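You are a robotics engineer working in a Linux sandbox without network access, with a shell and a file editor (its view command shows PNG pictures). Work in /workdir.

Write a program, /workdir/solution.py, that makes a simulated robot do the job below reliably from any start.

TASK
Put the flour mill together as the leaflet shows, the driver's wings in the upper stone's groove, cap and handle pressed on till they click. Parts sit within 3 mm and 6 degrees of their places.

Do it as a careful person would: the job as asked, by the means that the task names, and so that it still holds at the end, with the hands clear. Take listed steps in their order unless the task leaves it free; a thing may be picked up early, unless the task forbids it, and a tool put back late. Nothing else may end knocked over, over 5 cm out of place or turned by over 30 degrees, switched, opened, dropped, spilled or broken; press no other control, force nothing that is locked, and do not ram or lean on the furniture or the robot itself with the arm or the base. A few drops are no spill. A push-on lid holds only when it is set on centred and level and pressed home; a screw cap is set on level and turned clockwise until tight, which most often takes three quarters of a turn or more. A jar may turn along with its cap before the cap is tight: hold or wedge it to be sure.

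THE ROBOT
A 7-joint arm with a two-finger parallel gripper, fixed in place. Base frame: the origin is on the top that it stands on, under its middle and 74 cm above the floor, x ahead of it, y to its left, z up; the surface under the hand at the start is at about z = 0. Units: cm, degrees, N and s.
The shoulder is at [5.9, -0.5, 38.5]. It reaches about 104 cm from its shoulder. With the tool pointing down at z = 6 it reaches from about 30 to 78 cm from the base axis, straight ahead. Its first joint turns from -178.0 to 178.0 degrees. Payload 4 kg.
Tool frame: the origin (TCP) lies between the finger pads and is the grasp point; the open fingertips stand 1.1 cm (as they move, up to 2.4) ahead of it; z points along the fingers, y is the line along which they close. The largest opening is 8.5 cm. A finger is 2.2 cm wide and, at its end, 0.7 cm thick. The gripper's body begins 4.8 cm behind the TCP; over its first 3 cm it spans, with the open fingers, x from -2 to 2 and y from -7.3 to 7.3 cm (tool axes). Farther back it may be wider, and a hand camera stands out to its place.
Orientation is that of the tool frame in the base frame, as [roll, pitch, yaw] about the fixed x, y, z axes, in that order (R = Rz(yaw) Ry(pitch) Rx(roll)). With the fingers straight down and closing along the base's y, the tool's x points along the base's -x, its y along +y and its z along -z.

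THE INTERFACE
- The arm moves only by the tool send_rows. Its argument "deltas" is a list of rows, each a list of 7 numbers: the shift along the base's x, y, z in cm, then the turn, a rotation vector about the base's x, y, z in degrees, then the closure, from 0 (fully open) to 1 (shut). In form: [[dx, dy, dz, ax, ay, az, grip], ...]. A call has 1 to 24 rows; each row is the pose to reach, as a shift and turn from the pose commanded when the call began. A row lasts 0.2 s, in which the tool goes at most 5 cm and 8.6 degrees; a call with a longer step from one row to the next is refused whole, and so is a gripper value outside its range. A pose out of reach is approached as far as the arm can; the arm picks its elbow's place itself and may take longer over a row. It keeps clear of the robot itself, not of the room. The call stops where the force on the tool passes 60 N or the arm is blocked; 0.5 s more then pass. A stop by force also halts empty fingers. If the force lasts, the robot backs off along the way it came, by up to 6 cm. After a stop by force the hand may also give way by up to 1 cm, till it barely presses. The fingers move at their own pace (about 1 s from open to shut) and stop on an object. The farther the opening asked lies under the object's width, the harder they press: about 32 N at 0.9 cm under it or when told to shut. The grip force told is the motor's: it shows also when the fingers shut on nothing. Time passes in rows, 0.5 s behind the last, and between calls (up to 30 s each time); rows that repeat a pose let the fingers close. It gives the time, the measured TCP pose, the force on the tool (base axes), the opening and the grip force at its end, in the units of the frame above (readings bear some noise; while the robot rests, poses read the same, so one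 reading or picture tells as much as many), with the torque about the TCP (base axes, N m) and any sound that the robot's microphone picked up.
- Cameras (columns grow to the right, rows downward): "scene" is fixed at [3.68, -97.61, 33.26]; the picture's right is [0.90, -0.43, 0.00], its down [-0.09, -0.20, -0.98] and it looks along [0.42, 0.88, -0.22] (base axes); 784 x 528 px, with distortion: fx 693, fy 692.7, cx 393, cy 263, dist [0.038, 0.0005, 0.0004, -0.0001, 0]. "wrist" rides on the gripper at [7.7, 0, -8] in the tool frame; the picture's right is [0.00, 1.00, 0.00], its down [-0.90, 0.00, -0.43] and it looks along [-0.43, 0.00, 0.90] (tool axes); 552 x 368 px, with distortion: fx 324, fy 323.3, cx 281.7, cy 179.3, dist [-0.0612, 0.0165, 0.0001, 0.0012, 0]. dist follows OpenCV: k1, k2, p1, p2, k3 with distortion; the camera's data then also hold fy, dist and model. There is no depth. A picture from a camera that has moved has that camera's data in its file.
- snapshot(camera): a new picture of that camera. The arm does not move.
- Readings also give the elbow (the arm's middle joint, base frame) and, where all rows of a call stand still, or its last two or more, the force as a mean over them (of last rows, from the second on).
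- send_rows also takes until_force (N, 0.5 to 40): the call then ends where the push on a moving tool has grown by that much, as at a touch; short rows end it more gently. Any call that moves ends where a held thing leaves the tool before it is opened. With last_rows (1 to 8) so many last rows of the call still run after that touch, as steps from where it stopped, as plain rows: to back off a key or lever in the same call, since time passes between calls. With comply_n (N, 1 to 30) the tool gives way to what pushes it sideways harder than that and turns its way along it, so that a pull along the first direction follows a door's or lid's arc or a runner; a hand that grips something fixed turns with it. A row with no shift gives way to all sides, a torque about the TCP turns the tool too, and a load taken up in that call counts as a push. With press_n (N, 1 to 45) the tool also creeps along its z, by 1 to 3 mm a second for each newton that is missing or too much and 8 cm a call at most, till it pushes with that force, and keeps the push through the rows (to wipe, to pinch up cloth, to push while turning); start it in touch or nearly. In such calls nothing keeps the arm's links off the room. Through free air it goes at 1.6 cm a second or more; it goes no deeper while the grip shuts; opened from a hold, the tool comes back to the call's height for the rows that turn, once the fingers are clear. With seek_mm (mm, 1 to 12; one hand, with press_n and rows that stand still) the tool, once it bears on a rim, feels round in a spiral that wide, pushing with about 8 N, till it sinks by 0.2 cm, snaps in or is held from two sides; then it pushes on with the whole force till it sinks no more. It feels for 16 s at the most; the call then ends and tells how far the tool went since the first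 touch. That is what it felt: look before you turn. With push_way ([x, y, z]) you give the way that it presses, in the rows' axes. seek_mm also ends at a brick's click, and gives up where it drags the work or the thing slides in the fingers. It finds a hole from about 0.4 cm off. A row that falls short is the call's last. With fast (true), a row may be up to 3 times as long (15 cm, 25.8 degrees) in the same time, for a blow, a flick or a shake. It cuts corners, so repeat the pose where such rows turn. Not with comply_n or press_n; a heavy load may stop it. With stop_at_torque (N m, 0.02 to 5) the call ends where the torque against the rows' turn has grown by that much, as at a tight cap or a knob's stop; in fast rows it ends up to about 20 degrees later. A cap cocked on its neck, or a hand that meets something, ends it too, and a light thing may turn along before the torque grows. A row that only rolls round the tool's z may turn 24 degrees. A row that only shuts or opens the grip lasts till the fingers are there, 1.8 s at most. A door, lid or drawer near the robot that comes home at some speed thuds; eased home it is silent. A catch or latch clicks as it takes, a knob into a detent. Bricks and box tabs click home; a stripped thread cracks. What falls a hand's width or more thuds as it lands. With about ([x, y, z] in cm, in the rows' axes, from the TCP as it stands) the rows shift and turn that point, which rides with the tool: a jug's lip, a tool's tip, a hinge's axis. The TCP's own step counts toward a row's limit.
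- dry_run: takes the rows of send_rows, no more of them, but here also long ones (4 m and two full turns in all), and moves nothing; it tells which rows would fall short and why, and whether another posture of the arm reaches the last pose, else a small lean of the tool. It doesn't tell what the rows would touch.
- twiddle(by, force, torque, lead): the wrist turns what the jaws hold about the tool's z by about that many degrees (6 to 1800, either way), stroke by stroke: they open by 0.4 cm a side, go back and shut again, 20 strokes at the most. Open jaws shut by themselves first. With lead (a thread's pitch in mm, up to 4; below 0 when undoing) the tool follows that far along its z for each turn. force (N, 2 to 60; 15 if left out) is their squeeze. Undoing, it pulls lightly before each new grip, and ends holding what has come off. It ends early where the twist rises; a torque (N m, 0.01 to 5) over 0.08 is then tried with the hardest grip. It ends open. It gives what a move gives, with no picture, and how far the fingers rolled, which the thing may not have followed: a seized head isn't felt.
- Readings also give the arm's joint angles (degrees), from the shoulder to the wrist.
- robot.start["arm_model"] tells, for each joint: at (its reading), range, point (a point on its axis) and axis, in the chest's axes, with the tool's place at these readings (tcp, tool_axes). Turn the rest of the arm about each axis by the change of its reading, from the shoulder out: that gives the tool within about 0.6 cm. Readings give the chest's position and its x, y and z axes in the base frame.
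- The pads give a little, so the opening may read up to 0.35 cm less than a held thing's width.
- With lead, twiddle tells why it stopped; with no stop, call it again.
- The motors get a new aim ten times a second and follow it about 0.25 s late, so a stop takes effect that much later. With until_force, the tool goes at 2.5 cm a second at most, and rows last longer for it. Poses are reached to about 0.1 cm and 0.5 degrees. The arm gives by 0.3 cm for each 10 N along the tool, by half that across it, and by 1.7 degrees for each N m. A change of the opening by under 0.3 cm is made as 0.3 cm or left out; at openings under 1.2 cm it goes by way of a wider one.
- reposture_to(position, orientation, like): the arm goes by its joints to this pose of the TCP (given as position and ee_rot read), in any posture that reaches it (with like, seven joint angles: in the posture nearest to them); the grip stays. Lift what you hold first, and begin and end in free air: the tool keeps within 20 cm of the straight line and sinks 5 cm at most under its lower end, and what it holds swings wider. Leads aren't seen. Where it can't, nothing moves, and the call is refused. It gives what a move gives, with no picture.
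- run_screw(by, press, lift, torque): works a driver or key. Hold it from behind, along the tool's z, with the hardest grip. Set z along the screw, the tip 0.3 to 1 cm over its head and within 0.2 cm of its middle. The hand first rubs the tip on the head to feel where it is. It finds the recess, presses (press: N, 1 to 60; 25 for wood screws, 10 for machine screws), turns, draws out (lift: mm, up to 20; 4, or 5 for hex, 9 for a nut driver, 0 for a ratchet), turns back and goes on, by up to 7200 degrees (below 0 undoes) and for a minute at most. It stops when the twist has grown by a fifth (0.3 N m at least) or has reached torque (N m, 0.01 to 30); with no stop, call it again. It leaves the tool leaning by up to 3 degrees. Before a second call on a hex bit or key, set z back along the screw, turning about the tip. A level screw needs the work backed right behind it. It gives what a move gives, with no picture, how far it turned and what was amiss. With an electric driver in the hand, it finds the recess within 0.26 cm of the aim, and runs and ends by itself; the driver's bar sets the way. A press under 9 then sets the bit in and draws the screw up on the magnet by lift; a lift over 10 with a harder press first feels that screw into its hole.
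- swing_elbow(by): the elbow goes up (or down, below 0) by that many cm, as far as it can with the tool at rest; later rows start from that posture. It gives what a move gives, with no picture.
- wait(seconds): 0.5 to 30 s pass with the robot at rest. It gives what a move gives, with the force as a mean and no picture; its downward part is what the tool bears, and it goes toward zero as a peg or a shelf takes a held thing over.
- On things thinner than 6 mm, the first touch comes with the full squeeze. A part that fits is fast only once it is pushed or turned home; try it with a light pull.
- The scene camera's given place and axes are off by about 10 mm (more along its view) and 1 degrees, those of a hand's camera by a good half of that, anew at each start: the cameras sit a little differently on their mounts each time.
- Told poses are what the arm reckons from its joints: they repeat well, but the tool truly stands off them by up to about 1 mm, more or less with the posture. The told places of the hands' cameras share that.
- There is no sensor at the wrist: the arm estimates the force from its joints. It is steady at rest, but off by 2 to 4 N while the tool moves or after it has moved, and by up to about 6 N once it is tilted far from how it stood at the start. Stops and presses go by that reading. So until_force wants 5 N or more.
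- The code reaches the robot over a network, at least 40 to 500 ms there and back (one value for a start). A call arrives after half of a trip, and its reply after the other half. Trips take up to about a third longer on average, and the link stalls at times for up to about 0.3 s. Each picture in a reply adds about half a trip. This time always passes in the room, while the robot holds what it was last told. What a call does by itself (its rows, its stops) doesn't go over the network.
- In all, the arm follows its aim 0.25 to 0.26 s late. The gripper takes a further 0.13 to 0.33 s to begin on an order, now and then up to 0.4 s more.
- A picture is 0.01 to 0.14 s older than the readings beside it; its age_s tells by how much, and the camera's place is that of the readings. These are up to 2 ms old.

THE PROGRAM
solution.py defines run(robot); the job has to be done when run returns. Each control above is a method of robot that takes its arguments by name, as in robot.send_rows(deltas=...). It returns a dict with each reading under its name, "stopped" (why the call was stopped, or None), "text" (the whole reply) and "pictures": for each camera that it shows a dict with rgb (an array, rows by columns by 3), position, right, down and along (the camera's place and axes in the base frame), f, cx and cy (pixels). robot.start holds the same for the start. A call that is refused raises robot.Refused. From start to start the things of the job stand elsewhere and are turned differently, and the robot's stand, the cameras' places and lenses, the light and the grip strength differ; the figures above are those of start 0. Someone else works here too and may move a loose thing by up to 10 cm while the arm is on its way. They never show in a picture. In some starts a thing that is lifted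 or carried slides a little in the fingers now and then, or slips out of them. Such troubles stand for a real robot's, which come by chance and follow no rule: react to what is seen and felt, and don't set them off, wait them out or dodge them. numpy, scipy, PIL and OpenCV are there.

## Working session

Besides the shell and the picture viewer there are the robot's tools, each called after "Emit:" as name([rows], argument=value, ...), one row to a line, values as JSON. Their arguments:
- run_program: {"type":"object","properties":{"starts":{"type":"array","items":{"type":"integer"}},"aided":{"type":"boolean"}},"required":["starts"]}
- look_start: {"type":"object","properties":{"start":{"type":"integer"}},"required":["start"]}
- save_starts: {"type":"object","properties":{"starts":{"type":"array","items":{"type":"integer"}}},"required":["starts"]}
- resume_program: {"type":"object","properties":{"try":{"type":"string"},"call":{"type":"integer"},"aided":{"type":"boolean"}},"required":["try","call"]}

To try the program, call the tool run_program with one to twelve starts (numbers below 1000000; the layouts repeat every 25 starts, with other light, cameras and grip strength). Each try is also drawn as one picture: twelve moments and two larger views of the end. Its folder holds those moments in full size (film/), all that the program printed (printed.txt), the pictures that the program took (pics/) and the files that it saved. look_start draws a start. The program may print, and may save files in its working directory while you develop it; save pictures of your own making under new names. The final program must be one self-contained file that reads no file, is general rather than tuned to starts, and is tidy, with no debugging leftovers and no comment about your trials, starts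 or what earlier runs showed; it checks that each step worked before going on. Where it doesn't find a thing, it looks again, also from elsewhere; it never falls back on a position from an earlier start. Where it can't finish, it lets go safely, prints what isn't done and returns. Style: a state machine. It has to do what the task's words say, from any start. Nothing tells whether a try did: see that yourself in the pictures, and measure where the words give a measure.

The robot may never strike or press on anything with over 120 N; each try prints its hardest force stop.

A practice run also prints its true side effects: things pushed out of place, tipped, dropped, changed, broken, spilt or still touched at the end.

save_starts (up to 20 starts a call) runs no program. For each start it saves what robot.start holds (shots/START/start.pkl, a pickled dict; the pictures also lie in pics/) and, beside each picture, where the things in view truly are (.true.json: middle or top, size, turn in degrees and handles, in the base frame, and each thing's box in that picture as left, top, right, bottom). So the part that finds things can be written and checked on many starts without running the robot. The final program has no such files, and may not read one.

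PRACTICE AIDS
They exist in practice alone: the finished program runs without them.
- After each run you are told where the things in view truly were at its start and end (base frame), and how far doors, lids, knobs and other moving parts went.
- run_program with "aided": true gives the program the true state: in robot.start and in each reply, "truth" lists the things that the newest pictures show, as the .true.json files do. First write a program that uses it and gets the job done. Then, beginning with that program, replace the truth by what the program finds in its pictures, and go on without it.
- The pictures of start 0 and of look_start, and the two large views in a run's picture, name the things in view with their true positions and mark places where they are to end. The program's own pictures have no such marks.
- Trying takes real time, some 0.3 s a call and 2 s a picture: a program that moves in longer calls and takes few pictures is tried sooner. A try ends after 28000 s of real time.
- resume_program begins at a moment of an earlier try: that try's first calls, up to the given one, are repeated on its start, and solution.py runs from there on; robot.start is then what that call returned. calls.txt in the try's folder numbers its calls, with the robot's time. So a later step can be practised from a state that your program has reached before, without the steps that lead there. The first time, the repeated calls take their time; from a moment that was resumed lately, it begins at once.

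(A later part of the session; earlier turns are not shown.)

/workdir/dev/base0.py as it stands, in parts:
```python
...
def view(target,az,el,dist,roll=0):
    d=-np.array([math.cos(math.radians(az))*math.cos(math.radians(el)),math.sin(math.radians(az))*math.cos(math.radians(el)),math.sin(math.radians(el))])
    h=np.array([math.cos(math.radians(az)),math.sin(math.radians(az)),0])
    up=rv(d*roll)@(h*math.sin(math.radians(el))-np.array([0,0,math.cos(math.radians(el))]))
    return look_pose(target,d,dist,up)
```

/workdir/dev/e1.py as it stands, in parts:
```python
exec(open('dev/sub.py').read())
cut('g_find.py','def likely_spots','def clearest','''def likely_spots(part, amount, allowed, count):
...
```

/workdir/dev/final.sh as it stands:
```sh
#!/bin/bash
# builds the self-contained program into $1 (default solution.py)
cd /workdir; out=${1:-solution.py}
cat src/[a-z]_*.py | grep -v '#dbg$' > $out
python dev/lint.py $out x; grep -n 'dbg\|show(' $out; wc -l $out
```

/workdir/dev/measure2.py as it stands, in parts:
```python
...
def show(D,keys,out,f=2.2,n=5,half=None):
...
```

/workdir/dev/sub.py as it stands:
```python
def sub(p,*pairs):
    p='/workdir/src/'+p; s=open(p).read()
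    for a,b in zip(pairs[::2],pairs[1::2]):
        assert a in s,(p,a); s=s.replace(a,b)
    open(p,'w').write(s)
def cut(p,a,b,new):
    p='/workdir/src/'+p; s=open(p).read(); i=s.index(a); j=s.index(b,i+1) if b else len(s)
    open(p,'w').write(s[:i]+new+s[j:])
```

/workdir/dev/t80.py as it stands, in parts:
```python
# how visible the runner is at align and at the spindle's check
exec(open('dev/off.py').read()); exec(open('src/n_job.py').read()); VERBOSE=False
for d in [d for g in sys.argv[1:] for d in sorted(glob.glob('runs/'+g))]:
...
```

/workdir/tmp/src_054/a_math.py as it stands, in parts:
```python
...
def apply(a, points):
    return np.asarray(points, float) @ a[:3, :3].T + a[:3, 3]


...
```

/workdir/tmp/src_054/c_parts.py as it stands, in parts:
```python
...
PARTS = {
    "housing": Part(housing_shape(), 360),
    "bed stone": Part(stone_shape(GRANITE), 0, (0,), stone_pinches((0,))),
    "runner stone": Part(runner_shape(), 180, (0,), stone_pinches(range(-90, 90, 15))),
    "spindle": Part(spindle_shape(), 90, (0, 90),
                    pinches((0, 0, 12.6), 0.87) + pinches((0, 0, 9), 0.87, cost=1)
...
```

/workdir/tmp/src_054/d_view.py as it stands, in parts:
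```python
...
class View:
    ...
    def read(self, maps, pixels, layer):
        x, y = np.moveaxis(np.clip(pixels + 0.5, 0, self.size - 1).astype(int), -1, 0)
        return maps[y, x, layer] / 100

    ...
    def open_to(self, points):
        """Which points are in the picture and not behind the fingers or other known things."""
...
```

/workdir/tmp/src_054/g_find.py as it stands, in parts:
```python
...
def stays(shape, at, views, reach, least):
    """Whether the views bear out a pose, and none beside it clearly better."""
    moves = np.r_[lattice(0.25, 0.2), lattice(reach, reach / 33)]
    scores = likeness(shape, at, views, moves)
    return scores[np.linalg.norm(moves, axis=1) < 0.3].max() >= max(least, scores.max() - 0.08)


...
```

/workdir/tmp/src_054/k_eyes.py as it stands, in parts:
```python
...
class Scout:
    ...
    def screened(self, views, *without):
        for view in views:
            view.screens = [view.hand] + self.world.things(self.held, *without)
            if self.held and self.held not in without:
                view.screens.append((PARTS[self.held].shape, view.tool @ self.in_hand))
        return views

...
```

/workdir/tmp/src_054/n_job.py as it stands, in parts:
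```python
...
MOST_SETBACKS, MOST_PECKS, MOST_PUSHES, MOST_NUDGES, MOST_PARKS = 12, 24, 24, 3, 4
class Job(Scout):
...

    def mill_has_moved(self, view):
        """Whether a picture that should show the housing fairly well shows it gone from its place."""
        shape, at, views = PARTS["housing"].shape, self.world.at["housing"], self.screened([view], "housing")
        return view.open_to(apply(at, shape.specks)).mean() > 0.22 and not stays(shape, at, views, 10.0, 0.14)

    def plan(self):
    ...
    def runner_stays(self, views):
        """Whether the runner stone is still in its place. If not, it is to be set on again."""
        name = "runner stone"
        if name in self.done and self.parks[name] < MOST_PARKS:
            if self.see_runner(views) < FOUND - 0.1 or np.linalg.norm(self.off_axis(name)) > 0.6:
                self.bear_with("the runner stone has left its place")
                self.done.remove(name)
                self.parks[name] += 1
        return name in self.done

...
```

```bash
cd /workdir && python - <<'EOF'
exec(open('dev/sub.py').read())
sub('n_job.py','''        """Whether the runner stone is still in its place. If not, it is to be set on again."""
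        name = "runner stone"
        if name in self.done and self.parks[name] < MOST_PARKS:
''','''        """False if the pictures show the runner stone out of its place. It is then to be set on again."""
        name = "runner stone"
        if name in self.done and self.parks[name] < MOST_PARKS and self.in_sight(name, views) > 0.4:
''','''    def mill_has_moved(self, view):
        """Whether a picture that should show the housing fairly well shows it gone from its place."""
        shape, at, views = PARTS["housing"].shape, self.world.at["housing"], self.screened([view], "housing")
        return view.open_to(apply(at, shape.specks)).mean() > 0.22 and not stays(shape, at, views, 10.0, 0.14)
''','''    def in_sight(self, name, views):
        """The share of a part that the best of these pictures should show."""
        specks = apply(self.world.at[name], PARTS[name].shape.specks)
        return max(view.open_to(specks).mean() for view in self.screened(views, name))

    def mill_has_moved(self, view):
        """Whether a picture that should show the housing fairly well shows it gone from its place."""
        shape, at, views = PARTS["housing"].shape, self.world.at["housing"], self.screened([view], "housing")
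        return self.in_sight("housing", views) > 0.22 and not stays(shape, at, views, 10.0, 0.14)
''')
EOF
grep -n "def screened" -A14 src/*.py; dev/final.sh; ls runs/054_start123 | head
```

```text
src/k_eyes.py:87:    def screened(self, views, *without):
src/k_eyes.py-88-        for view in views:
src/k_eyes.py-89-            view.screens = [view.hand] + self.world.things(self.held, *without)
src/k_eyes.py-90-            if self.held and self.held not in without:
src/k_eyes.py-91-                view.screens.append((PARTS[self.held].shape, view.tool @ self.in_hand))
src/k_eyes.py-92-        return views
src/k_eyes.py-93-
src/k_eyes.py-94-    def look(self, target, distance, slant, count, name=None, eyes=()):
src/k_eyes.py-95-        """Pictures of a place from several sides; if a part is named, with little in front of it."""
src/k_eyes.py-96-        views, eyes, cloud = [], list(eyes), self.world.cloud()
src/k_eyes.py-97-        specks = apply(self.world.at[name], self.world.shapes[name].specks) if name else np.array([target])
src/k_eyes.py-98-        for _ in range(count):
src/k_eyes.py-99-            choices = []
src/k_eyes.py-100-            for cost, tool in viewpoints(self.mount, np.asarray(target), distance, slant, eyes, self.arm.stance()[5]):
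src/k_eyes.py-101-                if len(choices) == 25:
unused: []
long lines: []
lint done
2520 solution.py
```

```bash
cd /workdir && cp solution.py tmp/final_056.py && python -c "import solution" && df -h /workdir | tail -1
```

```text
/dev/vda        252G  6.6G   75G   9% /
```

Emit:
run_program(starts=[162,163,164,165,166,167,168,169,170,171,172,173])

```text
start 162: the program ran to its end; ended at 2075 s after 838 calls; force stops 0; side effects: none; picture: runs/056_start162/film.png
truly, at the start (base frame, cm): flour mill housing middle [52.8, 7.0, 3.5], turned 133.0 degrees; bed stone middle [78.3, -3.4, 2.1], turned -91.0 degrees; runner stone middle [88.6, -14.1, 1.9], turned -65.0 degrees; wooden hoop middle [74.9, -26.4, 3.5], turned -32.0 degrees; flour drawer middle [61.4, -11.4, 2.9], turned 108.0 degrees; spindle middle [23.0, 25.1, 8.8], turned 135.0 degrees; winged driver middle [46.3, 22.4, 2.2], turned 29.0 degrees; short spring middle [29.3, 28.6, 2.6], turned 135.0 degrees; hopper middle [34.6, 18.4, 3.3], turned 135.0 degrees; bearing bar middle [48.4, 35.0, 1.9], turned -50.0 degrees; mill crank middle [30.1, 38.1, 2.5], turned 40.0 degrees; crank handle middle [38.7, 43.1, 2.2], turned -61.0 degrees; spindle cap middle [41.1, 32.7, 2.0], turned 109.0 degrees; flour mill leaflet middle [36.5, -12.2, 13.3], turned 137.0 degrees; millstone board middle [72.2, -9.1, 0.5], turned 134.0 degrees
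truly, at the end (base frame, cm): flour mill housing middle [52.8, 7.0, 3.5], turned 133.0 degrees; wooden hoop middle [51.8, 6.1, 8.9], turned 168.0 degrees; flour drawer middle [56.7, 10.9, 2.7], turned 133.0 degrees; spindle middle [51.9, 6.2, 11.8], turned -137.0 degrees; short spring middle [51.9, 6.2, 13.8], turned -123.0 degrees; hopper middle [51.9, 6.2, 13.3], turned -1.0 degrees; bearing bar middle [51.8, 6.2, 15.8], turned 133.0 degrees; mill crank middle [49.2, 9.1, 18.1], turned 133.0 degrees; crank handle middle [46.4, 12.1, 19.8], turned 145.0 degrees; spindle cap middle [52.0, 6.2, 19.3], turned 122.0 degrees; hopper board middle [35.0, 28.6, 1.9], turned 135.0 degrees; flour mill leaflet middle [36.5, -12.2, 13.3], turned 137.0 degrees; millstone board middle [72.2, -9.1, 0.5], turned 134.0 degrees
Setback with the hoop: it has moved.
The mill is put together.

start 163: the program ran to its end; ended at 1820 s after 770 calls; force stops 0; side effects: none; picture: runs/056_start163/film.png
truly, at the start (base frame, cm): flour mill housing middle [54.6, -6.0, 3.5], turned 47.0 degrees; bed stone middle [46.2, -20.9, 2.1], turned 35.0 degrees; runner stone middle [31.2, -41.6, 2.1], turned 151.0 degrees; wooden hoop middle [20.3, -18.4, 3.7], turned -179.0 degrees; flour drawer middle [35.5, -13.4, 2.9], turned 39.0 degrees; spindle middle [67.5, 26.5, 8.8], turned 45.0 degrees; winged driver middle [65.5, 3.6, 2.2], turned -118.0 degrees; short spring middle [71.1, 20.2, 2.6], turned 45.0 degrees; hopper middle [60.8, 14.8, 3.3], turned 45.0 degrees; bearing bar middle [73.8, 3.0, 1.9], turned 45.0 degrees; mill crank middle [75.6, 16.0, 2.5], turned 50.0 degrees; crank handle middle [86.5, 14.5, 2.2], turned -70.0 degrees; spindle cap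 middle [82.2, 16.5, 2.0], turned 44.0 degrees; millstone board middle [33.5, -23.0, 0.5], turned 39.0 degrees
truly, at the end (base frame, cm): flour mill housing middle [54.6, -6.0, 3.5], turned 47.0 degrees; wooden hoop middle [53.7, -5.1, 8.9], turned 53.0 degrees; flour drawer middle [58.6, -9.8, 2.7], turned 47.0 degrees; spindle middle [53.7, -5.1, 11.8], turned 47.0 degrees; short spring middle [53.8, -5.1, 13.8], turned -13.0 degrees; hopper middle [53.7, -5.2, 13.3], turned 122.0 degrees; bearing bar middle [53.6, -5.2, 15.8], turned 47.0 degrees; mill crank middle [56.4, -2.2, 18.1], turned 47.0 degrees; crank handle middle [59.2, 0.9, 19.8], turned -59.0 degrees; spindle cap middle [53.7, -5.1, 19.3], turned 95.0 degrees; hopper board middle [71.1, 14.5, 1.9], turned 45.0 degrees; millstone board middle [33.5, -23.0, 0.5], turned 39.0 degrees
Setback with the handle: there is no room to grip it.
The mill is put together.

start 164: the program ran to its end; ended at 1793 s after 816 calls; force stops 0; side effects: none; picture: runs/056_start164/film.png
truly, at the start (base frame, cm): flour mill housing middle [55.6, 6.3, 3.5], turned 137.0 degrees; bed stone middle [77.8, -6.6, 2.1], turned 34.0 degrees; runner stone middle [91.2, -14.0, 2.1], turned -18.0 degrees; wooden hoop middle [74.6, -32.1, 3.3], turned -137.0 degrees; flour drawer middle [60.9, -14.7, 2.9], turned -141.0 degrees; spindle middle [26.5, 21.6, 8.8], turned 135.0 degrees; winged driver middle [46.3, 21.6, 2.2], turned 135.0 degrees; short spring middle [29.1, 29.8, 2.6], turned 8.0 degrees; hopper middle [38.2, 14.8, 3.3], turned 135.0 degrees; bearing bar middle [50.0, 27.8, 1.9], turned 135.0 degrees; mill crank middle [35.6, 33.5, 2.5], turned -63.0 degrees; crank handle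 middle [45.8, 43.0, 1.2], turned 14.0 degrees; spindle cap middle [49.4, 38.3, 1.0], turned -107.0 degrees; hopper board middle [38.5, 25.1, 1.9], turned 135.0 degrees
truly, at the end (base frame, cm): flour mill housing middle [55.6, 6.3, 3.5], turned 137.0 degrees; wooden hoop middle [54.9, 5.3, 8.9], turned -148.0 degrees; flour drawer middle [59.4, 10.3, 2.7], turned 137.0 degrees; spindle middle [54.8, 5.4, 11.8], turned 46.0 degrees; short spring middle [54.9, 5.2, 13.8], turned -115.0 degrees; hopper middle [54.8, 5.3, 13.3], turned -150.0 degrees; bearing bar middle [54.9, 5.2, 15.8], turned 136.0 degrees; mill crank middle [51.9, 8.1, 18.1], turned 137.0 degrees; crank handle middle [48.9, 10.9, 19.8], turned -169.0 degrees; spindle cap middle [54.8, 5.3, 19.3], turned 165.0 degrees; hopper board middle [38.5, 25.1, 1.9], turned 135.0 degrees; millstone board middle [75.1, -12.5, 0.5], turned 137.0 degrees; flour mill leaflet middle [37.0, -13.3, 13.3], turned 134.0 degrees
The mill is put together.

start 165: the program ran to its end; ended at 2378 s after 894 calls; force stops 0; side effects: none; picture: runs/056_start165/film.png
truly, at the start (base frame, cm): flour mill housing middle [51.4, -11.3, 3.5], turned 48.0 degrees; bed stone middle [49.4, -33.1, 2.1], turned -61.0 degrees; runner stone middle [34.9, -50.4, 1.9], turned -77.0 degrees; wooden hoop middle [21.0, -26.2, 3.7], turned -171.0 degrees; flour drawer middle [35.6, -20.6, 2.9], turned 45.0 degrees; spindle middle [67.5, 19.4, 8.8], turned 45.0 degrees; winged driver middle [70.1, 0.2, 2.2], turned -166.0 degrees; short spring middle [71.1, 13.1, 2.6], turned 45.0 degrees; hopper middle [60.8, 7.8, 3.3], turned 45.0 degrees; bearing bar middle [75.9, -8.0, 1.9], turned -124.0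 degrees; mill crank middle [77.8, 9.9, 2.5], turned 45.0 degrees; crank handle middle [85.3, -2.2, 1.2], turned -74.0 degrees; spindle cap middle [90.0, 3.1, 1.1], turned -134.0 degrees; flour mill leaflet middle [36.5, 11.8, 13.3], turned 45.0 degrees; hopper board middle [71.1, 7.4, 1.9], turned 45.0 degrees
truly, at the end (base frame, cm): flour mill housing middle [51.4, -11.3, 3.5], turned 48.0 degrees; wooden hoop middle [50.5, -10.5, 8.9], turned 91.0 degrees; flour drawer middle [35.6, -20.6, 2.9], turned 45.0 degrees; spindle middle [50.4, -10.5, 11.8], turned -42.0 degrees; short spring middle [50.5, -10.6, 13.8], turned -100.0 degrees; hopper middle [50.4, -10.6, 13.3], turned 107.0 degrees; bearing bar middle [50.4, -10.6, 15.8], turned -132.0 degrees; mill crank middle [53.1, -7.6, 18.1], turned 49.0 degrees; crank handle middle [85.3, -2.3, 1.2], turned -74.0 degrees; spindle cap middle [90.0, 3.1, 1.1], turned -134.0 degrees; hopper board middle [71.1, 7.4, 1.9], turned 45.0 degrees
Setback with the cap: there is no room to grip it.
Setback with the cap: there is no room to grip it.
Setback with the cap: there is no room to grip it.
Setback with the cap: there is no room to grip it.
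Setback with the cap: there is no room to grip it.
Setback with the cap: there is no room to grip it.
Setback with the cap: there is no room to grip it.
Setback with the cap: there is no room to grip it.
Setback with the cap: there is no room to grip it.
Setback with the cap: there is no room to grip it.
Setback with the cap: there is no room to grip it.
Setback with the cap: there is no room to grip it.
Setback with the cap: there is no room to grip it.
Setback with the cap: it has been tried too often.
Not done: cap, handle, drawer (cap: it has been tried too often).

start 166: the program ran to its end; ended at 2186 s after 846 calls; force stops 0; side effects: none; picture: runs/056_start166/film.png
truly, at the start (base frame, cm): flour mill housing middle [55.0, -14.0, 3.5], turned 42.0 degrees; bed stone middle [43.4, -39.1, 2.1], turned 140.0 degrees; runner stone middle [29.9, -42.2, 2.1], turned -52.0 degrees; wooden hoop middle [13.9, -27.6, 3.5], turned 40.0 degrees; flour drawer middle [29.7, -19.4, 2.9], turned 15.0 degrees; spindle middle [67.5, 19.4, 8.8], turned 45.0 degrees; winged driver middle [69.4, 1.9, 2.2], turned -173.0 degrees; short spring middle [76.2, 16.5, 2.6], turned -96.0 degrees; hopper middle [60.8, 7.8, 3.3], turned 45.0 degrees; bearing bar middle [78.3, -3.8, 1.4], turned -49.0 degrees; mill crank middle [77.8, 9.9, 2.5], turned 45.0 degrees; crank handle middle [79.1, 1.7, 2.2], turned -92.0 degrees; spindle cap middle [87.3, 4.0, 2.0], turned -135.0 degrees; flour mill leaflet middle [34.2, 12.3, 13.3], turned 40.0 degrees
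truly, at the end (base frame, cm): flour mill housing middle [55.0, -14.0, 3.5], turned 42.0 degrees; wooden hoop middle [54.3, -13.1, 8.9], turned -70.0 degrees; flour drawer middle [58.7, -18.1, 2.7], turned 42.0 degrees; spindle middle [54.2, -13.1, 11.8], turned -140.0 degrees; short spring middle [54.3, -13.1, 13.8], turned 65.0 degrees; hopper middle [54.2, -13.1, 13.3], turned -138.0 degrees; bearing bar middle [54.3, -13.2, 15.8], turned 42.0 degrees; mill crank middle [57.2, -10.4, 18.1], turned 41.0 degrees; crank handle middle [60.3, -7.7, 19.8], turned -80.0 degrees; spindle cap middle [54.1, -13.1, 19.3], turned 164.0 degrees; millstone board middle [31.0, -32.7, 0.5], turned 43.0 degrees; hopper board middle [71.1, 7.4, 1.9], turned 45.0 degrees
Setback with the spindle: the fingers did not close on it.
The mill is put together.

start 167: the program ran to its end; ended at 2215 s after 995 calls; force stops 0; side effects: none; picture: runs/056_start167/film.png
truly, at the start (base frame, cm): flour mill housing middle [53.8, 2.9, 3.5], turned 135.0 degrees; bed stone middle [71.2, -3.6, 2.1], turned -20.0 degrees; runner stone middle [87.5, -15.5, 2.1], turned 138.0 degrees; wooden hoop middle [68.2, -31.5, 3.6], turned -179.0 degrees; flour drawer middle [61.2, -17.0, 2.9], turned -29.0 degrees; spindle middle [23.0, 18.0, 8.8], turned 135.0 degrees; winged driver middle [43.6, 19.3, 2.2], turned 164.0 degrees; short spring middle [38.7, 31.8, 2.6], turned 164.0 degrees; hopper middle [34.7, 7.6, 3.3], turned -128.0 degrees; bearing bar middle [46.5, 24.3, 1.9], turned 135.0 degrees; mill crank middle [30.7, 27.3, 2.5], turned 126.0 degrees; crank handle middle [45.6, 31.4, 2.2], turned 33.0 degrees; spindle cap middle [42.5, 40.3, 1.0], turned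 -75.0 degrees; hopper board middle [35.0, 21.6, 1.9], turned 135.0 degrees; flour mill leaflet middle [32.6, -16.8, 13.3], turned 135.0 degrees
truly, at the end (base frame, cm): flour mill housing middle [53.8, 2.9, 3.5], turned 135.0 degrees; wooden hoop middle [53.0, 2.0, 8.9], turned 5.0 degrees; flour drawer middle [57.6, 6.8, 2.7], turned 135.0 degrees; spindle middle [52.9, 2.0, 11.8], turned 136.0 degrees; short spring middle [52.9, 2.0, 13.8], turned -146.0 degrees; hopper middle [52.9, 2.0, 13.3], turned -37.0 degrees; bearing bar middle [53.0, 2.0, 15.8], turned -45.0 degrees; mill crank middle [50.1, 4.8, 18.1], turned 136.0 degrees; crank handle middle [47.1, 7.7, 19.8], turned -16.0 degrees; spindle cap middle [53.0, 2.0, 19.3], turned 153.0 degrees; hopper board middle [35.0, 21.6, 1.9], turned 135.0 degrees; millstone board middle [72.3, -15.0, 0.5], turned 134.0 degrees; flour mill leaflet middle [32.6, -16.8, 13.3], turned 135.0 degrees; bakery box left front ear middle [50.7, 11.0, -21.9], turned to -0.0 degrees (shut 90.0, open 0.0)
truly, parts that move: bakery box right wall top turns from 90 (shut) to 0 (open) degrees: -0 at the start, -0 to -0 on the way, -0 at the end; bakery box left front ear turns from 90 (shut) to 0 (open) degrees: -0 at the start, -0 to -0 on the way, -0 at the end; bakery box front wall turns from 90 (shut) to 0 (open) degrees: 0 at the start, 0 to 0 on the way, 0 at the end; bakery box right front ear turns from 90 (shut) to 0 (open) degrees: -0 at the start, -0 to -0 on the way, -0 at the end; bakery box right inner wall turns from 90 (shut) to 0 (open) degrees: -0 at the start, -0 to -0 on the way, -0 at the end; bakery box right outer wall turns from 90 (shut) to 0 (open) degrees: -0 at the start, -0 to -0 on the way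, -0 at the end
Setback with the runner stone: it does not go in.
Setback with the runner stone: it has slipped out of the fingers.
Setback with the runner stone: it is not on the mill.
Setback with the handle: stopped on the way: stopped in row 13: the held thing left the tool; the commanded pose is now the measured one.
The mill is put together.

start 168: the program ran to its end; ended at 1818 s after 821 calls; force stops 0; side effects: none; picture: runs/056_start168/film.png
truly, at the start (base frame, cm): flour mill housing middle [53.4, 10.2, 3.5], turned 127.0 degrees; bed stone middle [75.0, 0.2, 2.1], turned 140.0 degrees; runner stone middle [85.5, -11.5, 2.1], turned -77.0 degrees; wooden hoop middle [75.2, -24.7, 3.7], turned 22.0 degrees; flour drawer middle [69.2, -10.7, 2.9], turned -55.0 degrees; spindle middle [23.0, 25.1, 8.8], turned 135.0 degrees; winged driver middle [52.2, 31.3, 2.2], turned 138.0 degrees; short spring middle [47.7, 39.8, 1.6], turned -74.0 degrees; hopper middle [32.7, 21.1, 3.3], turned -39.0 degrees; bearing bar middle [43.9, 29.8, 1.9], turned -33.0 degrees; mill crank middle [29.1, 36.5, 2.5], turned -25.0 degrees; crank handle middle [39.2, 38.5, 3.3], turned 135.0 degrees; spindle cap middle [42.5, 44.1, 1.0], turned 46.0 degrees; hopper board middle [35.0, 28.6, 1.9], turned 135.0 degrees
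truly, at the end (base frame, cm): flour mill housing middle [53.4, 10.2, 3.5], turned 127.0 degrees; wooden hoop middle [52.5, 9.5, 8.9], turned -58.0 degrees; flour drawer middle [57.8, 13.6, 2.7], turned 127.0 degrees; spindle middle [52.5, 9.5, 11.8], turned -144.0 degrees; short spring middle [52.5, 9.4, 13.8], turned -140.0 degrees; hopper middle [52.5, 9.5, 13.3], turned 63.0 degrees; bearing bar middle [52.5, 9.4, 15.8], turned -53.0 degrees; mill crank middle [50.0, 12.6, 18.1], turned 129.0 degrees; crank handle middle [47.4, 15.9, 19.8], turned 158.0 degrees; spindle cap middle [52.5, 9.5, 19.3], turned 150.0 degrees; hopper board middle [35.0, 28.6, 1.9], turned 135.0 degrees; flour mill leaflet middle [35.6, -11.1, 13.3], turned 135.0 degrees; millstone board middle [74.8, -10.8, 0.5], turned 140.0 degrees
The mill is put together.

start 169: the program ran to its end; ended at 2567 s after 975 calls; force stops 0; side effects: none; picture: runs/056_start169/film.png
truly, at the start (base frame, cm): flour mill housing middle [45.9, -7.5, 3.5], turned 46.0 degrees; bed stone middle [40.8, -26.8, 2.1], turned 134.0 degrees; runner stone middle [32.4, -37.5, 2.1], turned -56.0 degrees; wooden hoop middle [12.7, -27.3, 3.7], turned 155.0 degrees; flour drawer middle [26.2, -10.6, 2.9], turned 179.0 degrees; spindle middle [60.5, 26.5, 8.8], turned 45.0 degrees; winged driver middle [60.5, 6.7, 2.2], turned 45.0 degrees; short spring middle [70.7, 7.5, 2.6], turned -27.0 degrees; hopper middle [53.7, 14.8, 3.3], turned 45.0 degrees; bearing bar middle [64.9, -3.0, 1.4], turned -90.0 degrees; mill crank middle [70.7, 17.0, 2.5], turned 45.0 degrees; crank handle middle [67.6, 24.1, 2.2], turned 129.0 degrees; spindle cap middle [78.3, 5.7, 1.4], turned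 112.0 degrees; hopper board middle [64.0, 14.5, 1.9], turned 45.0 degrees; flour mill leaflet middle [29.4, 17.8, 13.3], turned 44.0 degrees
truly, at the end (base frame, cm): flour mill housing middle [45.9, -7.5, 3.5], turned 46.0 degrees; wooden hoop middle [45.1, -6.6, 8.9], turned 52.0 degrees; flour drawer middle [49.8, -11.4, 2.7], turned 46.0 degrees; short spring middle [45.1, -6.6, 13.8], turned 75.0 degrees; hopper middle [45.1, -6.5, 13.3], turned -14.0 degrees; bearing bar middle [45.1, -6.5, 15.8], turned -134.0 degrees; mill crank middle [47.9, -3.7, 18.1], turned 46.0 degrees; crank handle middle [50.8, -0.7, 19.8], turned 147.0 degrees; spindle cap middle [45.1, -6.6, 19.3], turned -172.0 degrees; millstone board middle [26.8, -23.1, 0.5], turned 45.0 degrees; hopper board middle [64.0, 14.5, 1.9], turned 45.0 degrees; flour mill leaflet middle [29.4, 17.8, 13.3], turned 44.0 degrees
Setback with the crank: stopped on the way: stopped in row 11: the held thing left the tool; the commanded pose is now the measured one.
Setback with the crank: the fingers did not close on it.
Setback with the handle: stopped on the way: stopped in row 7: the held thing left the tool; the commanded pose is now the measured one.
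The mill is put together.

start 170: the program ran to its end; ended at 1743 s after 743 calls; force stops 0; side effects: none; picture: runs/056_start170/film.png
truly, at the start (base frame, cm): flour mill housing middle [46.0, 9.6, 3.5], turned 147.0 degrees; bed stone middle [67.1, 5.5, 2.1], turned 48.0 degrees; runner stone middle [83.7, -8.1, 2.1], turned 161.0 degrees; wooden hoop middle [65.8, -20.7, 3.7], turned 68.0 degrees; flour drawer middle [60.2, -5.7, 2.9], turned 171.0 degrees; spindle middle [15.9, 25.1, 8.8], turned 135.0 degrees; winged driver middle [35.7, 25.1, 2.2], turned 135.0 degrees; short spring middle [22.3, 28.6, 2.6], turned 135.0 degrees; hopper middle [27.6, 18.4, 3.3], turned 135.0 degrees; bearing bar middle [47.6, 28.3, 1.4], turned -28.0 degrees; mill crank middle [27.8, 39.3, 2.5], turned 136.0 degrees; crank handle middle [37.4, 38.0, 2.2], turned 85.0 degrees; spindle cap middle [24.5, 31.3, 2.0], turned -45.0 degrees; flour mill leaflet middle [32.3, -15.7, 13.3], turned 134.0 degrees; millstone board middle [65.4, -8.8, 0.5], turned 135.0 degrees
truly, at the end (base frame, cm): flour mill housing middle [46.0, 9.6, 3.5], turned 147.0 degrees; wooden hoop middle [45.3, 8.5, 8.9], turned -54.0 degrees; flour drawer middle [48.9, 14.2, 2.7], turned 147.0 degrees; spindle middle [45.4, 8.5, 11.8], turned 147.0 degrees; short spring middle [45.4, 8.4, 13.8], turned 24.0 degrees; hopper middle [45.3, 8.5, 13.3], turned 178.0 degrees; bearing bar middle [45.4, 8.4, 15.8], turned -33.0 degrees; mill crank middle [42.0, 10.6, 18.1], turned 148.0 degrees; crank handle middle [38.5, 12.8, 19.8], turned 102.0 degrees; spindle cap middle [45.4, 8.4, 19.3], turned -6.0 degrees; hopper board middle [27.9, 28.6, 1.9], turned 135.0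 degrees; millstone board middle [65.4, -8.8, 0.5], turned 135.0 degrees; flour mill leaflet middle [32.3, -15.7, 13.3], turned 134.0 degrees
The mill is put together.

start 171: the program ran to its end; ended at 1909 s after 781 calls; force stops 0; side effects: none; picture: runs/056_start171/film.png
truly, at the start (base frame, cm): flour mill housing middle [52.5, 9.8, 3.5], turned 126.0 degrees; bed stone middle [72.3, 5.1, 2.1], turned 35.0 degrees; runner stone middle [85.0, -5.1, 2.1], turned -31.0 degrees; wooden hoop middle [70.5, -27.9, 3.4], turned 102.0 degrees; flour drawer middle [64.4, -6.0, 2.9], turned 153.0 degrees; spindle middle [23.0, 25.1, 8.8], turned 135.0 degrees; winged driver middle [47.3, 35.2, 2.2], turned -116.0 degrees; short spring middle [39.0, 31.5, 2.6], turned -151.0 degrees; hopper middle [33.7, 17.8, 3.3], turned 133.0 degrees; bearing bar middle [52.7, 29.1, 1.4], turned -130.0 degrees; mill crank middle [27.4, 35.3, 2.5], turned 12.0 degrees; crank handle middle [34.6, 40.4, 2.2], turned 70.0 degrees; spindle cap middle [37.2, 46.3, 2.0], turned -95.0 degrees; hopper board middle [35.0, 28.6, 1.9], turned 135.0 degrees; flour mill leaflet middle [36.6, -13.6, 13.3], turned 130.0 degrees
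truly, at the end (base frame, cm): flour mill housing middle [52.5, 9.8, 3.5], turned 126.0 degrees; wooden hoop middle [51.4, 9.2, 8.9], turned -25.0 degrees; flour drawer middle [56.9, 13.1, 2.7], turned 126.0 degrees; spindle middle [51.5, 9.1, 11.8], turned -145.0 degrees; short spring middle [51.5, 9.1, 13.8], turned -30.0 degrees; hopper middle [51.5, 9.2, 13.3], turned 80.0 degrees; bearing bar middle [51.5, 9.2, 15.8], turned -54.0 degrees; mill crank middle [49.2, 12.3, 18.1], turned 125.0 degrees; crank handle middle [46.8, 15.8, 19.8], turned 109.0 degrees; spindle cap middle [51.5, 9.1, 19.3], turned 138.0 degrees; hopper board middle [35.0, 28.6, 1.9], turned 135.0 degrees; millstone board middle [72.5, -8.8, 0.5], turned 135.0 degrees; flour mill leaflet middle [36.6, -13.6, 13.3], turned 130.0 degrees
The mill is put together.

start 172: the program ran to its end; ended at 2305 s after 898 calls; force stops 0; side effects: none; picture: runs/056_start172/film.png
truly, at the start (base frame, cm): flour mill housing middle [55.7, 2.6, 3.5], turned 137.0 degrees; bed stone middle [78.4, -6.9, 2.1], turned -119.0 degrees; runner stone middle [85.0, -20.3, 2.1], turned 68.0 degrees; wooden hoop middle [68.2, -30.6, 3.7], turned -41.0 degrees; flour drawer middle [64.4, -14.7, 2.9], turned 40.0 degrees; spindle middle [23.0, 18.0, 8.8], turned 135.0 degrees; winged driver middle [29.9, 19.5, 2.2], turned 18.0 degrees; short spring middle [45.3, 35.5, 1.0], turned 134.0 degrees; hopper middle [37.2, 10.0, 3.3], turned -134.0 degrees; bearing bar middle [46.5, 24.3, 1.9], turned 135.0 degrees; mill crank middle [35.1, 26.5, 2.5], turned 121.0 degrees; crank handle middle [25.9, 27.7, 2.2], turned 10.0 degrees; spindle cap middle [37.0, 37.6, 2.0], turned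 -15.0 degrees; hopper board middle [35.0, 21.6, 1.9], turned 135.0 degrees
truly, at the end (base frame, cm): flour mill housing middle [55.7, 2.6, 3.5], turned 137.0 degrees; wooden hoop middle [54.9, 1.7, 8.9], turned 64.0 degrees; flour drawer middle [59.5, 6.6, 2.7], turned 137.0 degrees; spindle middle [54.9, 1.6, 11.8], turned 136.0 degrees; short spring middle [55.0, 1.7, 13.8], turned -91.0 degrees; hopper middle [54.9, 1.7, 13.3], turned 61.0 degrees; bearing bar middle [55.0, 1.6, 15.8], turned 137.0 degrees; mill crank middle [52.1, 4.4, 18.1], turned 136.0 degrees; crank handle middle [49.1, 7.3, 19.8], turned 81.0 degrees; spindle cap middle [55.0, 1.6, 19.3], turned 36.0 degrees; hopper board middle [35.0, 21.6, 1.9], turned 135.0 degrees; millstone board middle [72.7, -16.2, 0.5], turned 135.0 degrees; flour mill leaflet middle [33.7, -18.9, 13.3], turned 138.0 degrees
The mill is put together.

start 173: the program ran to its end; ended at 1988 s after 765 calls; force stops 0; side effects: none; picture: runs/056_start173/film.png
truly, at the start (base frame, cm): flour mill housing middle [53.8, 9.9, 3.5], turned 135.0 degrees; bed stone middle [79.7, 2.3, 2.1], turned 92.0 degrees; runner stone middle [87.1, -12.9, 2.1], turned -12.0 degrees; wooden hoop middle [68.1, -28.3, 3.5], turned 74.0 degrees; flour drawer middle [62.2, -9.3, 2.9], turned 17.0 degrees; spindle middle [23.0, 25.1, 8.8], turned 135.0 degrees; winged driver middle [42.8, 25.1, 2.2], turned 135.0 degrees; short spring middle [24.1, 33.2, 2.6], turned -98.0 degrees; hopper middle [36.8, 16.6, 3.3], turned 41.0 degrees; bearing bar middle [49.8, 28.8, 1.5], turned -14.0 degrees; mill crank middle [32.5, 35.4, 2.5], turned 135.0 degrees; crank handle middle [45.3, 37.9, 2.2],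 turned 32.0 degrees; spindle cap middle [32.1, 28.7, 2.0], turned 156.0 degrees; hopper board middle [35.0, 28.6, 1.9], turned 135.0 degrees
truly, at the end (base frame, cm): flour mill housing middle [53.8, 9.9, 3.5], turned 135.0 degrees; wooden hoop middle [53.0, 9.1, 8.9], turned -109.0 degrees; flour drawer middle [57.7, 13.8, 2.7], turned 135.0 degrees; spindle middle [53.0, 9.0, 11.8], turned 135.0 degrees; short spring middle [53.0, 9.0, 13.8], turned 155.0 degrees; hopper middle [53.0, 9.0, 13.3], turned -33.0 degrees; bearing bar middle [53.0, 9.0, 15.8], turned -45.0 degrees; mill crank middle [50.1, 11.8, 18.1], turned 136.0 degrees; crank handle middle [47.1, 14.7, 19.8], turned -115.0 degrees; spindle cap middle [53.0, 8.9, 19.3], turned 147.0 degrees; hopper board middle [35.0, 28.6, 1.9], turned 135.0 degrees; millstone board middle [75.8, -11.5, 0.5], turned 131.0 degrees; flour mill leaflet middle [36.0, -13.3, 13.3], turned 137.0 degrees; bakery box front wall middle [43.7, 25.3, -21.9], turned to 0.0 degrees (shut 90.0, open 0.0)
truly, parts that move: bakery box front wall turns from 90 (shut) to 0 (open) degrees: 0 at the start, 0 to 0 on the way, 0 at the end
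The mill is put together.
```

View /workdir/runs/056_start165/film.png

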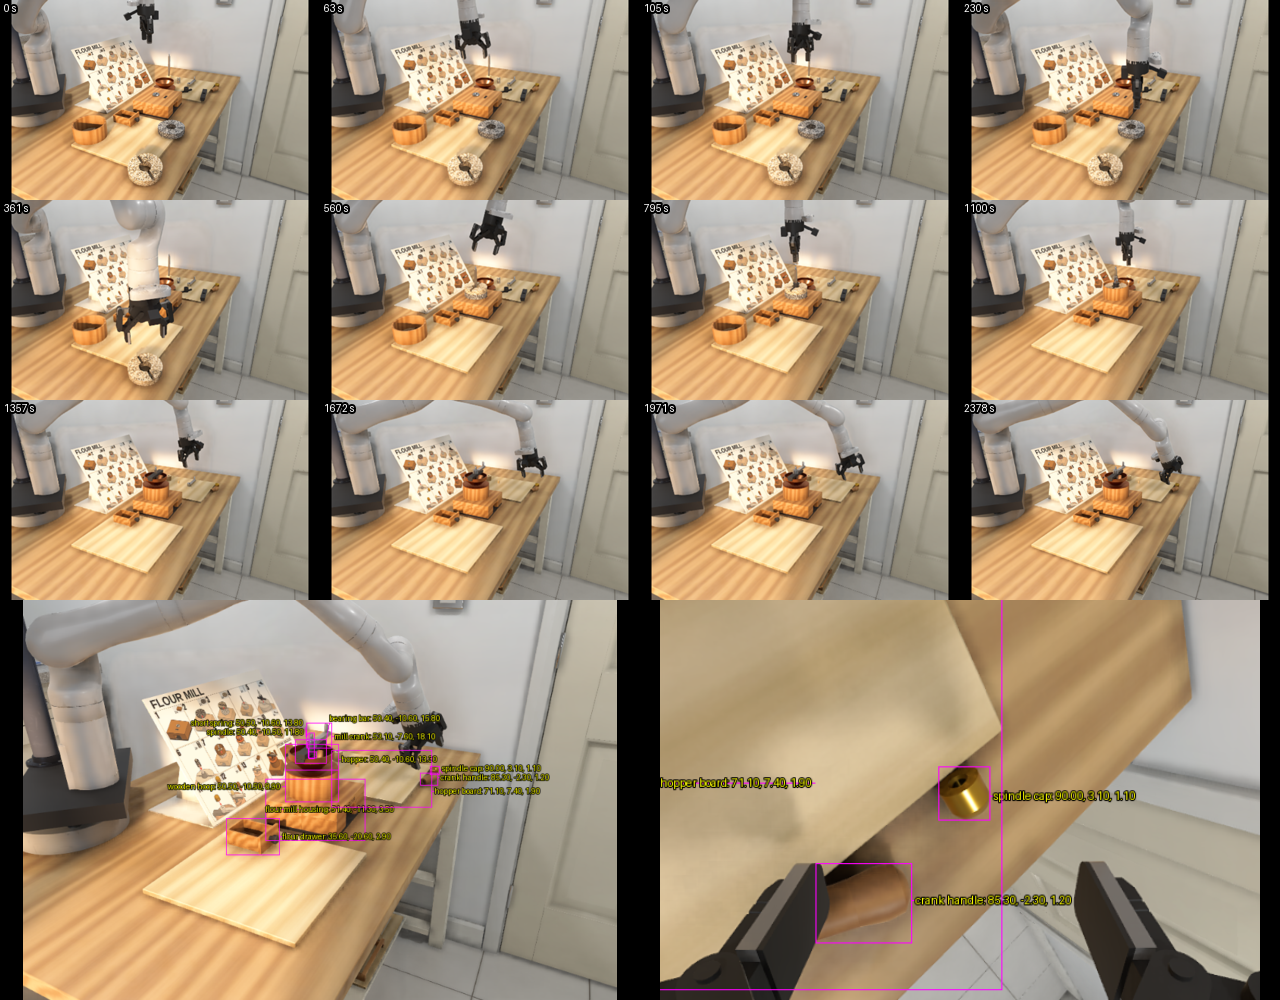

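```bash
cd /workdir && cat src/i_plan.py && ls runs/056_start165/pics | tail -5; cat dev/m49.py | head -30
```

```text
# ----------------------------------------------------------------------------
# Planning grips, viewpoints and routes
# ----------------------------------------------------------------------------

Grip = namedtuple("Grip", "cost tool width centre")
Hold = namedtuple("Hold", "cost at tool opening way")
NO_HOLD = Hold(math.inf, None, None, None, None)
REGRIP = 7.0


@lru_cache(None)
def grips_of(part):
    """The ways to hold a part. Each tool pose is in the part's frame."""
    grips = []
    for frame, width, cost, tilts, depths in part.pinches:
        for tilt, side in product(tilts, (0, 180)):
            for depth, shallow in depths:
                tool = frame @ turn(y=tilt) @ turn(z=side) @ DOWN @ shift(z=depth - fingertip(width))
                hand = np.r_[finger_boxes(width + 0.6), BODY_BOXES]
                if cloud_gap(tool, hand, part.shape.cloud) > 0.02:
                    grips.append(Grip(cost + shallow, tool, width, frame[:3, 3]))
    return grips


def kinship(grip, other):
    """1 for much the same grip, a half for the same with the hand turned round, else 0."""
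    along, across = (angle(grip.tool[:3, axis], other.tool[:3, axis]) for axis in (2, 1))
    return (along < 15) * ((across < 15) + 0.5 * (across > 165))


def effort(tool):
    tilt = angle(tool[:3, 2], -Z)
    return math.inf if tilt > 72 else strain(tool) + (tilt / 40) ** 2


def way_up(tool):
    """Upward, in the plane of the pads."""
    return unit(Z - tool[:3, 1] * tool[2, 1])


def best_hold(world, part, grip, poses, cloud, rise):
    """The best way to use a grip on a part at one of several poses. The open hand comes and goes from above,
    or, where no rise is needed, along the fingers."""
    best = NO_HOLD
    for cost, k in sorted((effort(at @ grip.tool), k) for k, at in enumerate(poses)):
        if cost >= best.cost:
            break
        at, tool = poses[k], poses[k] @ grip.tool
        shut = world.room(tool, grip.width, cloud)
        if shut < 0.05 or abs(tool[2, 1]) > 0.8:
            continue
        around = np.vstack([cloud, apply(at, part.shape.cloud)])
        ways = [(way_up(tool), 0.0)] + [(-tool[:3, 2], 1.0)] * (not rise and angle(way_up(tool), -tool[:3, 2]) > 15)
        for (way, dearer), slack in product(ways, (2.0, 1.3, 0.8)):
            above = [pose(way * height) @ tool for height in np.arange(0, max(rise, 5) + 2, 2.0)]
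            if cost + dearer >= best.cost or math.isinf(strain(above[-1])):
                continue
            opening, gap = min(grip.width + slack, FULL_OPENING), shut
            for stage in above:
                gap = min(gap, world.room(stage, opening, around)) if gap >= 0.05 else gap
            total = cost + dearer + (max(0.6 - gap, 0) / 0.28) ** 2
            if gap >= 0.05 and total < best.cost:
                best = Hold(total, at, tool, opening, way)
    return best


class Site:
    """A place where a part lies or is to be put. Its holds are worked out as they are asked for."""

    def __init__(self, world, part, at, cloud, rise=0.0):
        self.world, self.part, self.at, self.rise = world, part, at, rise
        self.cloud = cloud[np.linalg.norm(cloud - at[:3, 3], axis=1) < 48]
        self.poses = [at @ same for same in part.turns]
        self.holds = {}
        self.least = np.array([min(effort(p @ grip.tool) for p in self.poses) for grip in grips_of(part)])

    def hold(self, k):
        if k not in self.holds:
            self.holds[k] = best_hold(self.world, self.part, grips_of(self.part)[k], self.poses, self.cloud, self.rise)
        return self.holds[k]


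def best_move(source, target, shunned=(), limit=math.inf):
    """The cheapest grip that serves at both sites: its cost, the grip and the two holds."""
    grips = grips_of(source.part)
    extra = np.array([grip.cost + sum(2.0 * kinship(grip, old) for old in shunned) for grip in grips])
    least = source.least + target.least + extra
    best = (limit, None, None, None)
    for k in np.argsort(least):
        if least[k] >= best[0]:
            break
        if source.hold(k).cost + target.least[k] + extra[k] < best[0]:
            total = source.hold(k).cost + target.hold(k).cost + extra[k]
            if total < best[0]:
                best = (total, grips[k], source.hold(k), target.hold(k))
    return best


def parking_place(world, name, without):
    """A clear, flat place within easy reach for a part to be set down."""
    size, arms = PARTS[name].shape.radius + 1.5, SQUARES - SHOULDER_AT[:2]
    level = world.floor(SQUARES, size) == world.floor(SQUARES, -size)
    free, (facing, wall) = np.minimum(world.free_plan(*without), world.table).ravel(), world.wall
    awkward = (0.4 * np.abs(np.linalg.norm(arms, axis=1) - 48) + 0.5 * np.maximum(SQUARES @ facing[:2] + 24 - wall, 0)
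               + 0.3 * np.maximum(np.abs(np.degrees(np.arctan2(arms[:, 1], arms[:, 0]))) - 55, 0))
    worth = (np.minimum(free, size + 8) - awkward - 0.15 * np.linalg.norm(SQUARES - world.at[name][:2, 3], axis=1)
             - 99 * (free < size) - 99 * ~level)
    spot = SQUARES[worth.argmax()]
    return shift(*spot, world.floor(spot[None])[0])


def parking_sites(world, name, place, cloud, rests):
    """Sites at a place: in the rests given, and in the one that the part is in now."""
    part, at = PARTS[name], world.at[name]
    present = max(part.rests, key=lambda rest: max((rest @ same)[2, :3] @ at[2, :3] for same in part.turns))
    return [Site(world, part, place @ turn(z=yaw) @ rest, cloud)
            for rest in rests + [present] * all(rest is not present for rest in rests)
            for yaw in range(0, 360 if abs(rest[2, 2]) < 0.9 else part.period or 1, 45)]


def regrip_stops(world, name, target, cloud):
    """Sites where a part can be set down on its way, each with the cost of going on from there to the target."""
    part, place = PARTS[name], parking_place(world, name, [name])
    steady = [rest for rest in part.rests if rest[2, 2] > -0.5]
    stops = [stop for stop in parking_sites(world, name, place, cloud, steady)
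             if name != "spindle" or stop.at[2, 2] < 0.5]
    onward = [best_move(stop, target)[0] + REGRIP for stop in stops]
    for k, lean in product(range(len(stops)), part.leans):
        if stops[k].at[2, 2] > 0.9:
            stops.append(Site(world, part, stops[k].at @ inverse(part.rests[0]) @ lean, cloud))
            onward.append(onward[k])
    for k in 2 * [k for k, cost in enumerate(onward) if cost > 2 * REGRIP + 4]:
        for j in np.argsort(onward)[:24]:
            after = onward[j] + REGRIP
            if after < onward[k]:
                onward[k] = best_move(stops[k], stops[j], (), onward[k] - after)[0] + after
    return sorted(zip(onward, stops), key=score_of)


def plan_move(world, name, seat, rise, shunned):
    """The next move of a part toward its seat, by way of regrips if need be: grip, holds, and if it parks."""
    part, cloud = PARTS[name], world.cloud(name)
    source, target = Site(world, part, world.at[name], cloud), Site(world, part, seat, cloud, rise)
    cost, *move = best_move(source, target, shunned)
    parks = False
    if cost > REGRIP + 4:
        for onward, stop in regrip_stops(world, name, target, cloud):
            if onward < cost:
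                first, *option = best_move(source, stop, shunned, cost - onward)
                if option[0] is not None:
                    cost, move, parks = first + onward, option, True
    return None if math.isinf(cost) else (*move, parks)


def plan_aside(world, name):
    """A move that takes a part out of the way, in the form that plan_move gives."""
    cloud = world.cloud(name)
    source = Site(world, PARTS[name], world.at[name], cloud)
    stops = parking_sites(world, name, parking_place(world, name, []), cloud, [])
    cost, *move = min((best_move(source, stop) for stop in stops), key=score_of)
    return None if math.isinf(cost) else (*move, True)


def viewpoints(mount, target, distance, slant, others, spin):
    """Tool poses that aim the camera at a target, best first: at ease, at the slant, and unlike the other eyes."""
    options = []
    for lean, out, roll in product(range(-45, 46, 15), range(-60, 46, 15), range(-135, 136, 15)):
        if math.hypot(lean, out) <= 62:
            tool = turn(z=heading(target - SHOULDER_AT)) @ turn(lean, out) @ turn(z=roll) @ DOWN
            camera = tool @ mount
            tool[:3, 3] = target - camera[:3, 3] - camera[:3, 2] * distance
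            alike = sum(max(0.0, 1 - angle(camera[:3, 2], target - eye) / 42) for eye in others)
            cost = (strain(tool) + ((angle(camera[:3, 2], -Z) - slant) / 15) ** 2 + 5 * alike
                    + abs(roll - spin) / 250 + (math.hypot(lean, out) / 30) ** 2)
            if cost < 12:
                options.append((cost, tool))
    return sorted(options, key=lambda option: option[0])


def leg(a, b, bulge=0.0, pace=1.5, begin=0.0, piece=1.0):
    """Poses along a piece of the way from one stance to another, starting and ending gently."""
    span = b - a
    length = math.hypot(math.radians(span[0]) * max(a[1], b[1]), abs(span[1]) + 2 * abs(bulge), span[2])
    turning = np.linalg.norm(span[3:5]) + abs(span[5]) + abs(span[0])
    count = math.ceil(1.6 * piece * max(length / pace, turning / min(7.0, 4 * pace)))
    shares = begin + piece * (1 - np.cos(np.arange(1, count + 1) * math.pi / max(count, 1))) / 2
    return [within_reach(from_stance(a + span * s + np.array([0, bulge * math.sin(math.pi * s), 0, 0, 0, 0])))
            for s in shares]


def route(world, a, b, opening, cloud, held):
    """The lowest clear way between two stances: up, over and down, as (from, to, bulge) legs. None if there is none."""
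    def clear(poses, need):
        return all(passable(tool) and world.room(tool, opening, cloud, held) >= need(tool)
                   for tool in poses[::4] + poses[2::4] + poses[1::2])

    first, last = within_reach(from_stance(a)), within_reach(from_stance(b))
    gaps = [min(world.room(tool, opening, cloud, held) - 0.15, 0.8) for tool in (first, last)]

    def in_passing(tool):
        grown = (gap + 0.25 * np.linalg.norm(tool[:3, 3] - end[:3, 3]) for gap, end in zip(gaps, (first, last)))
        return min(2.0, *grown)

    if clear(leg(a, b), in_passing):
        return [(a, b, 0.0)]
    for height in np.arange(min(a[2], b[2]) + 3, 58, 3.0):
        up, over = a.copy(), b.copy()
        up[2], over[2] = max(a[2], height), max(b[2], height)
        for bulge in (0.0, 7.0, -7.0):
            if (clear(leg(up, over, bulge), in_passing) and clear(leg(a, up), lambda tool: gaps[0])
                    and clear(leg(over, b), lambda tool: gaps[1])):
                return [(a, up, 0.0), (up, over, bulge), (over, b, 0.0)]
    return None


def low_start(world, a, b, opening, cloud, held):
    """Legs that take a load as far toward a higher stance as it can go close over the table."""
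    best, legs = 0.0, []
    for rise in np.arange(0, min(b[2] - a[2] - 4, 7), 1.5):
        up, over, share = a.copy(), b.copy(), 0.0
        up[2] = over[2] = a[2] + rise
        for further in np.linspace(0, 1, 31)[1:]:
            tool = within_reach(from_stance(up + (over - up) * further))
            if not passable(tool) or world.room(tool, opening, cloud, held) < min(1.0 + 12 * further, 2.4):
                break
            share = further
        if share - 0.05 * rise > max(best, 0.15):
            best, legs = share - 0.05 * rise, [(a, up, 0.0), (up, up + (over - up) * share, 0.0)]
    return legs
948_wrist.png
952_wrist.json
952_wrist.png
957_wrist.json
957_wrist.png
import numpy as np
# start: housing(x,y,yaw), hoop, drawer(+yaw), spindle(+yaw), spring, hopper, bar(+yaw), crank(+yaw), handle, cap
D={100:[(51.8,-12.3,39),(50.9,-11.3),(55.2,-16.7,39),(51.0,-11.4,39),(51.0,-11.4),(51.0,-11.4),(51.0,-11.4,39),(54.1,-8.9,39),(57.4,-6.3),(51.0,-11.4)],
101:[(50.2,-11.1,40),(49.4,-10.1),(53.7,-15.3,40),None,(49.4,-10.1),(49.4,-10.2),(49.4,-10.2,-139),(52.4,-7.7,40),(55.6,-5.0),(49.3,-10.2)],
102:[(53.6,-11.8,49),(52.7,-10.9),(57.7,-15.4,49),(52.6,-11.0,-41),(52.6,-10.9),(52.6,-11.0),(52.7,-11.0,49),(55.2,-8.0,49),(58.0,-4.8),(52.6,-11.0)],
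103:[(55.7,6.2,135),(54.9,5.3),(59.6,10.0,135),(54.8,5.3,135),(54.9,5.3),(54.9,5.3),(54.9,5.3,-45),(52.0,8.2,133),(49.1,11.2),(54.8,5.2)],
104:[(57.0,8.3,132),(56.1,7.5),(61.0,12.1,132),(56.1,7.5,-139),(56.1,7.6),(56.0,7.6),(56.0,7.5,132),(53.3,10.4,133),(50.5,13.5),(56.1,7.5)],
105:[(53.0,10.9,137),(52.2,10.0),(56.8,14.9,137),(52.2,10.0,-134),(52.2,9.9),(52.1,9.9),(52.2,9.9,-43),(49.2,12.7,137),(46.2,15.5),(52.2,9.9)],
106:[(53.8,2.9,135),(53.0,2.0),(57.6,6.8,135),(53.0,2.0,136),(53.0,2.0),(52.9,2.0),(53.0,1.8,136),(50.2,4.9,136),(47.2,7.8),(53.1,2.1)],
107:[(53.3,11.3,131),(52.4,10.5),(57.5,14.9,131),(52.4,10.4,40),(52.4,10.4),(52.4,10.5),(52.5,10.4,-50),(49.8,13.4,131),(47.1,16.6),(52.4,10.4)],
108:[(58.1,7.8,137),(57.4,6.9),(61.8,11.9,137),(57.3,6.9,136),(57.4,6.9),(57.3,6.9),(57.4,6.8,-43),(54.4,9.6,136),(51.4,12.5),(57.4,6.9)],
109:[(51.3,10.3,138),(50.5,9.3),(54.9,14.4,138),(50.4,9.3,138),(50.4,9.4),(50.4,9.4),(50.4,9.4,138),(47.4,12.0,138),(44.3,14.8),(50.4,9.3)],
110:[(52.0,-9.3,44),(51.3,-8.3),(55.8,-13.3,44),(51.2,-8.4,44),(51.2,-8.4),(51.2,-8.4),(51.2,-8.5,44),(54.1,-5.7,44),(57.1,-2.8),(51.2,-8.4)],
111:[(52.4,-11.4,45),(51.5,-10.5),(56.2,-15.3,45),(51.5,-10.4,-47),(51.6,-10.3),(51.6,-10.5),(51.6,-10.5,-135),(54.3,-7.7,43),(57.4,-4.8),(51.4,-10.4)]}
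N=['hoop','drawer','spindle','spring','hopper','bar','crank','handle','cap']
want={'drawer':(0,-6.75),'crank':(4.0,0),'handle':(8.2,0)}; per={'drawer':360,'spindle':90,'bar':180,'crank':360}
for s,r in D.items():
    x,y,a=r[0]; c,sn=np.cos(np.radians(a)),np.sin(np.radians(a)); R=np.array([[c,-sn],[sn,c]]); o=np.array([x,y])+R@[0,1.25]; out=[]
    for n,p in zip(N,r[1:]):
        if p is None: continue
        d=R.T@(np.array(p[:2])-o)-want.get(n,(0,0)); out.append(f"{n} {np.hypot(*d):.2f}"+(f"/{(p[2]-a+per[n]/2)%per[n]-per[n]/2:.0f}" if n in per else ''))
    print(s,' '.join(out))
```

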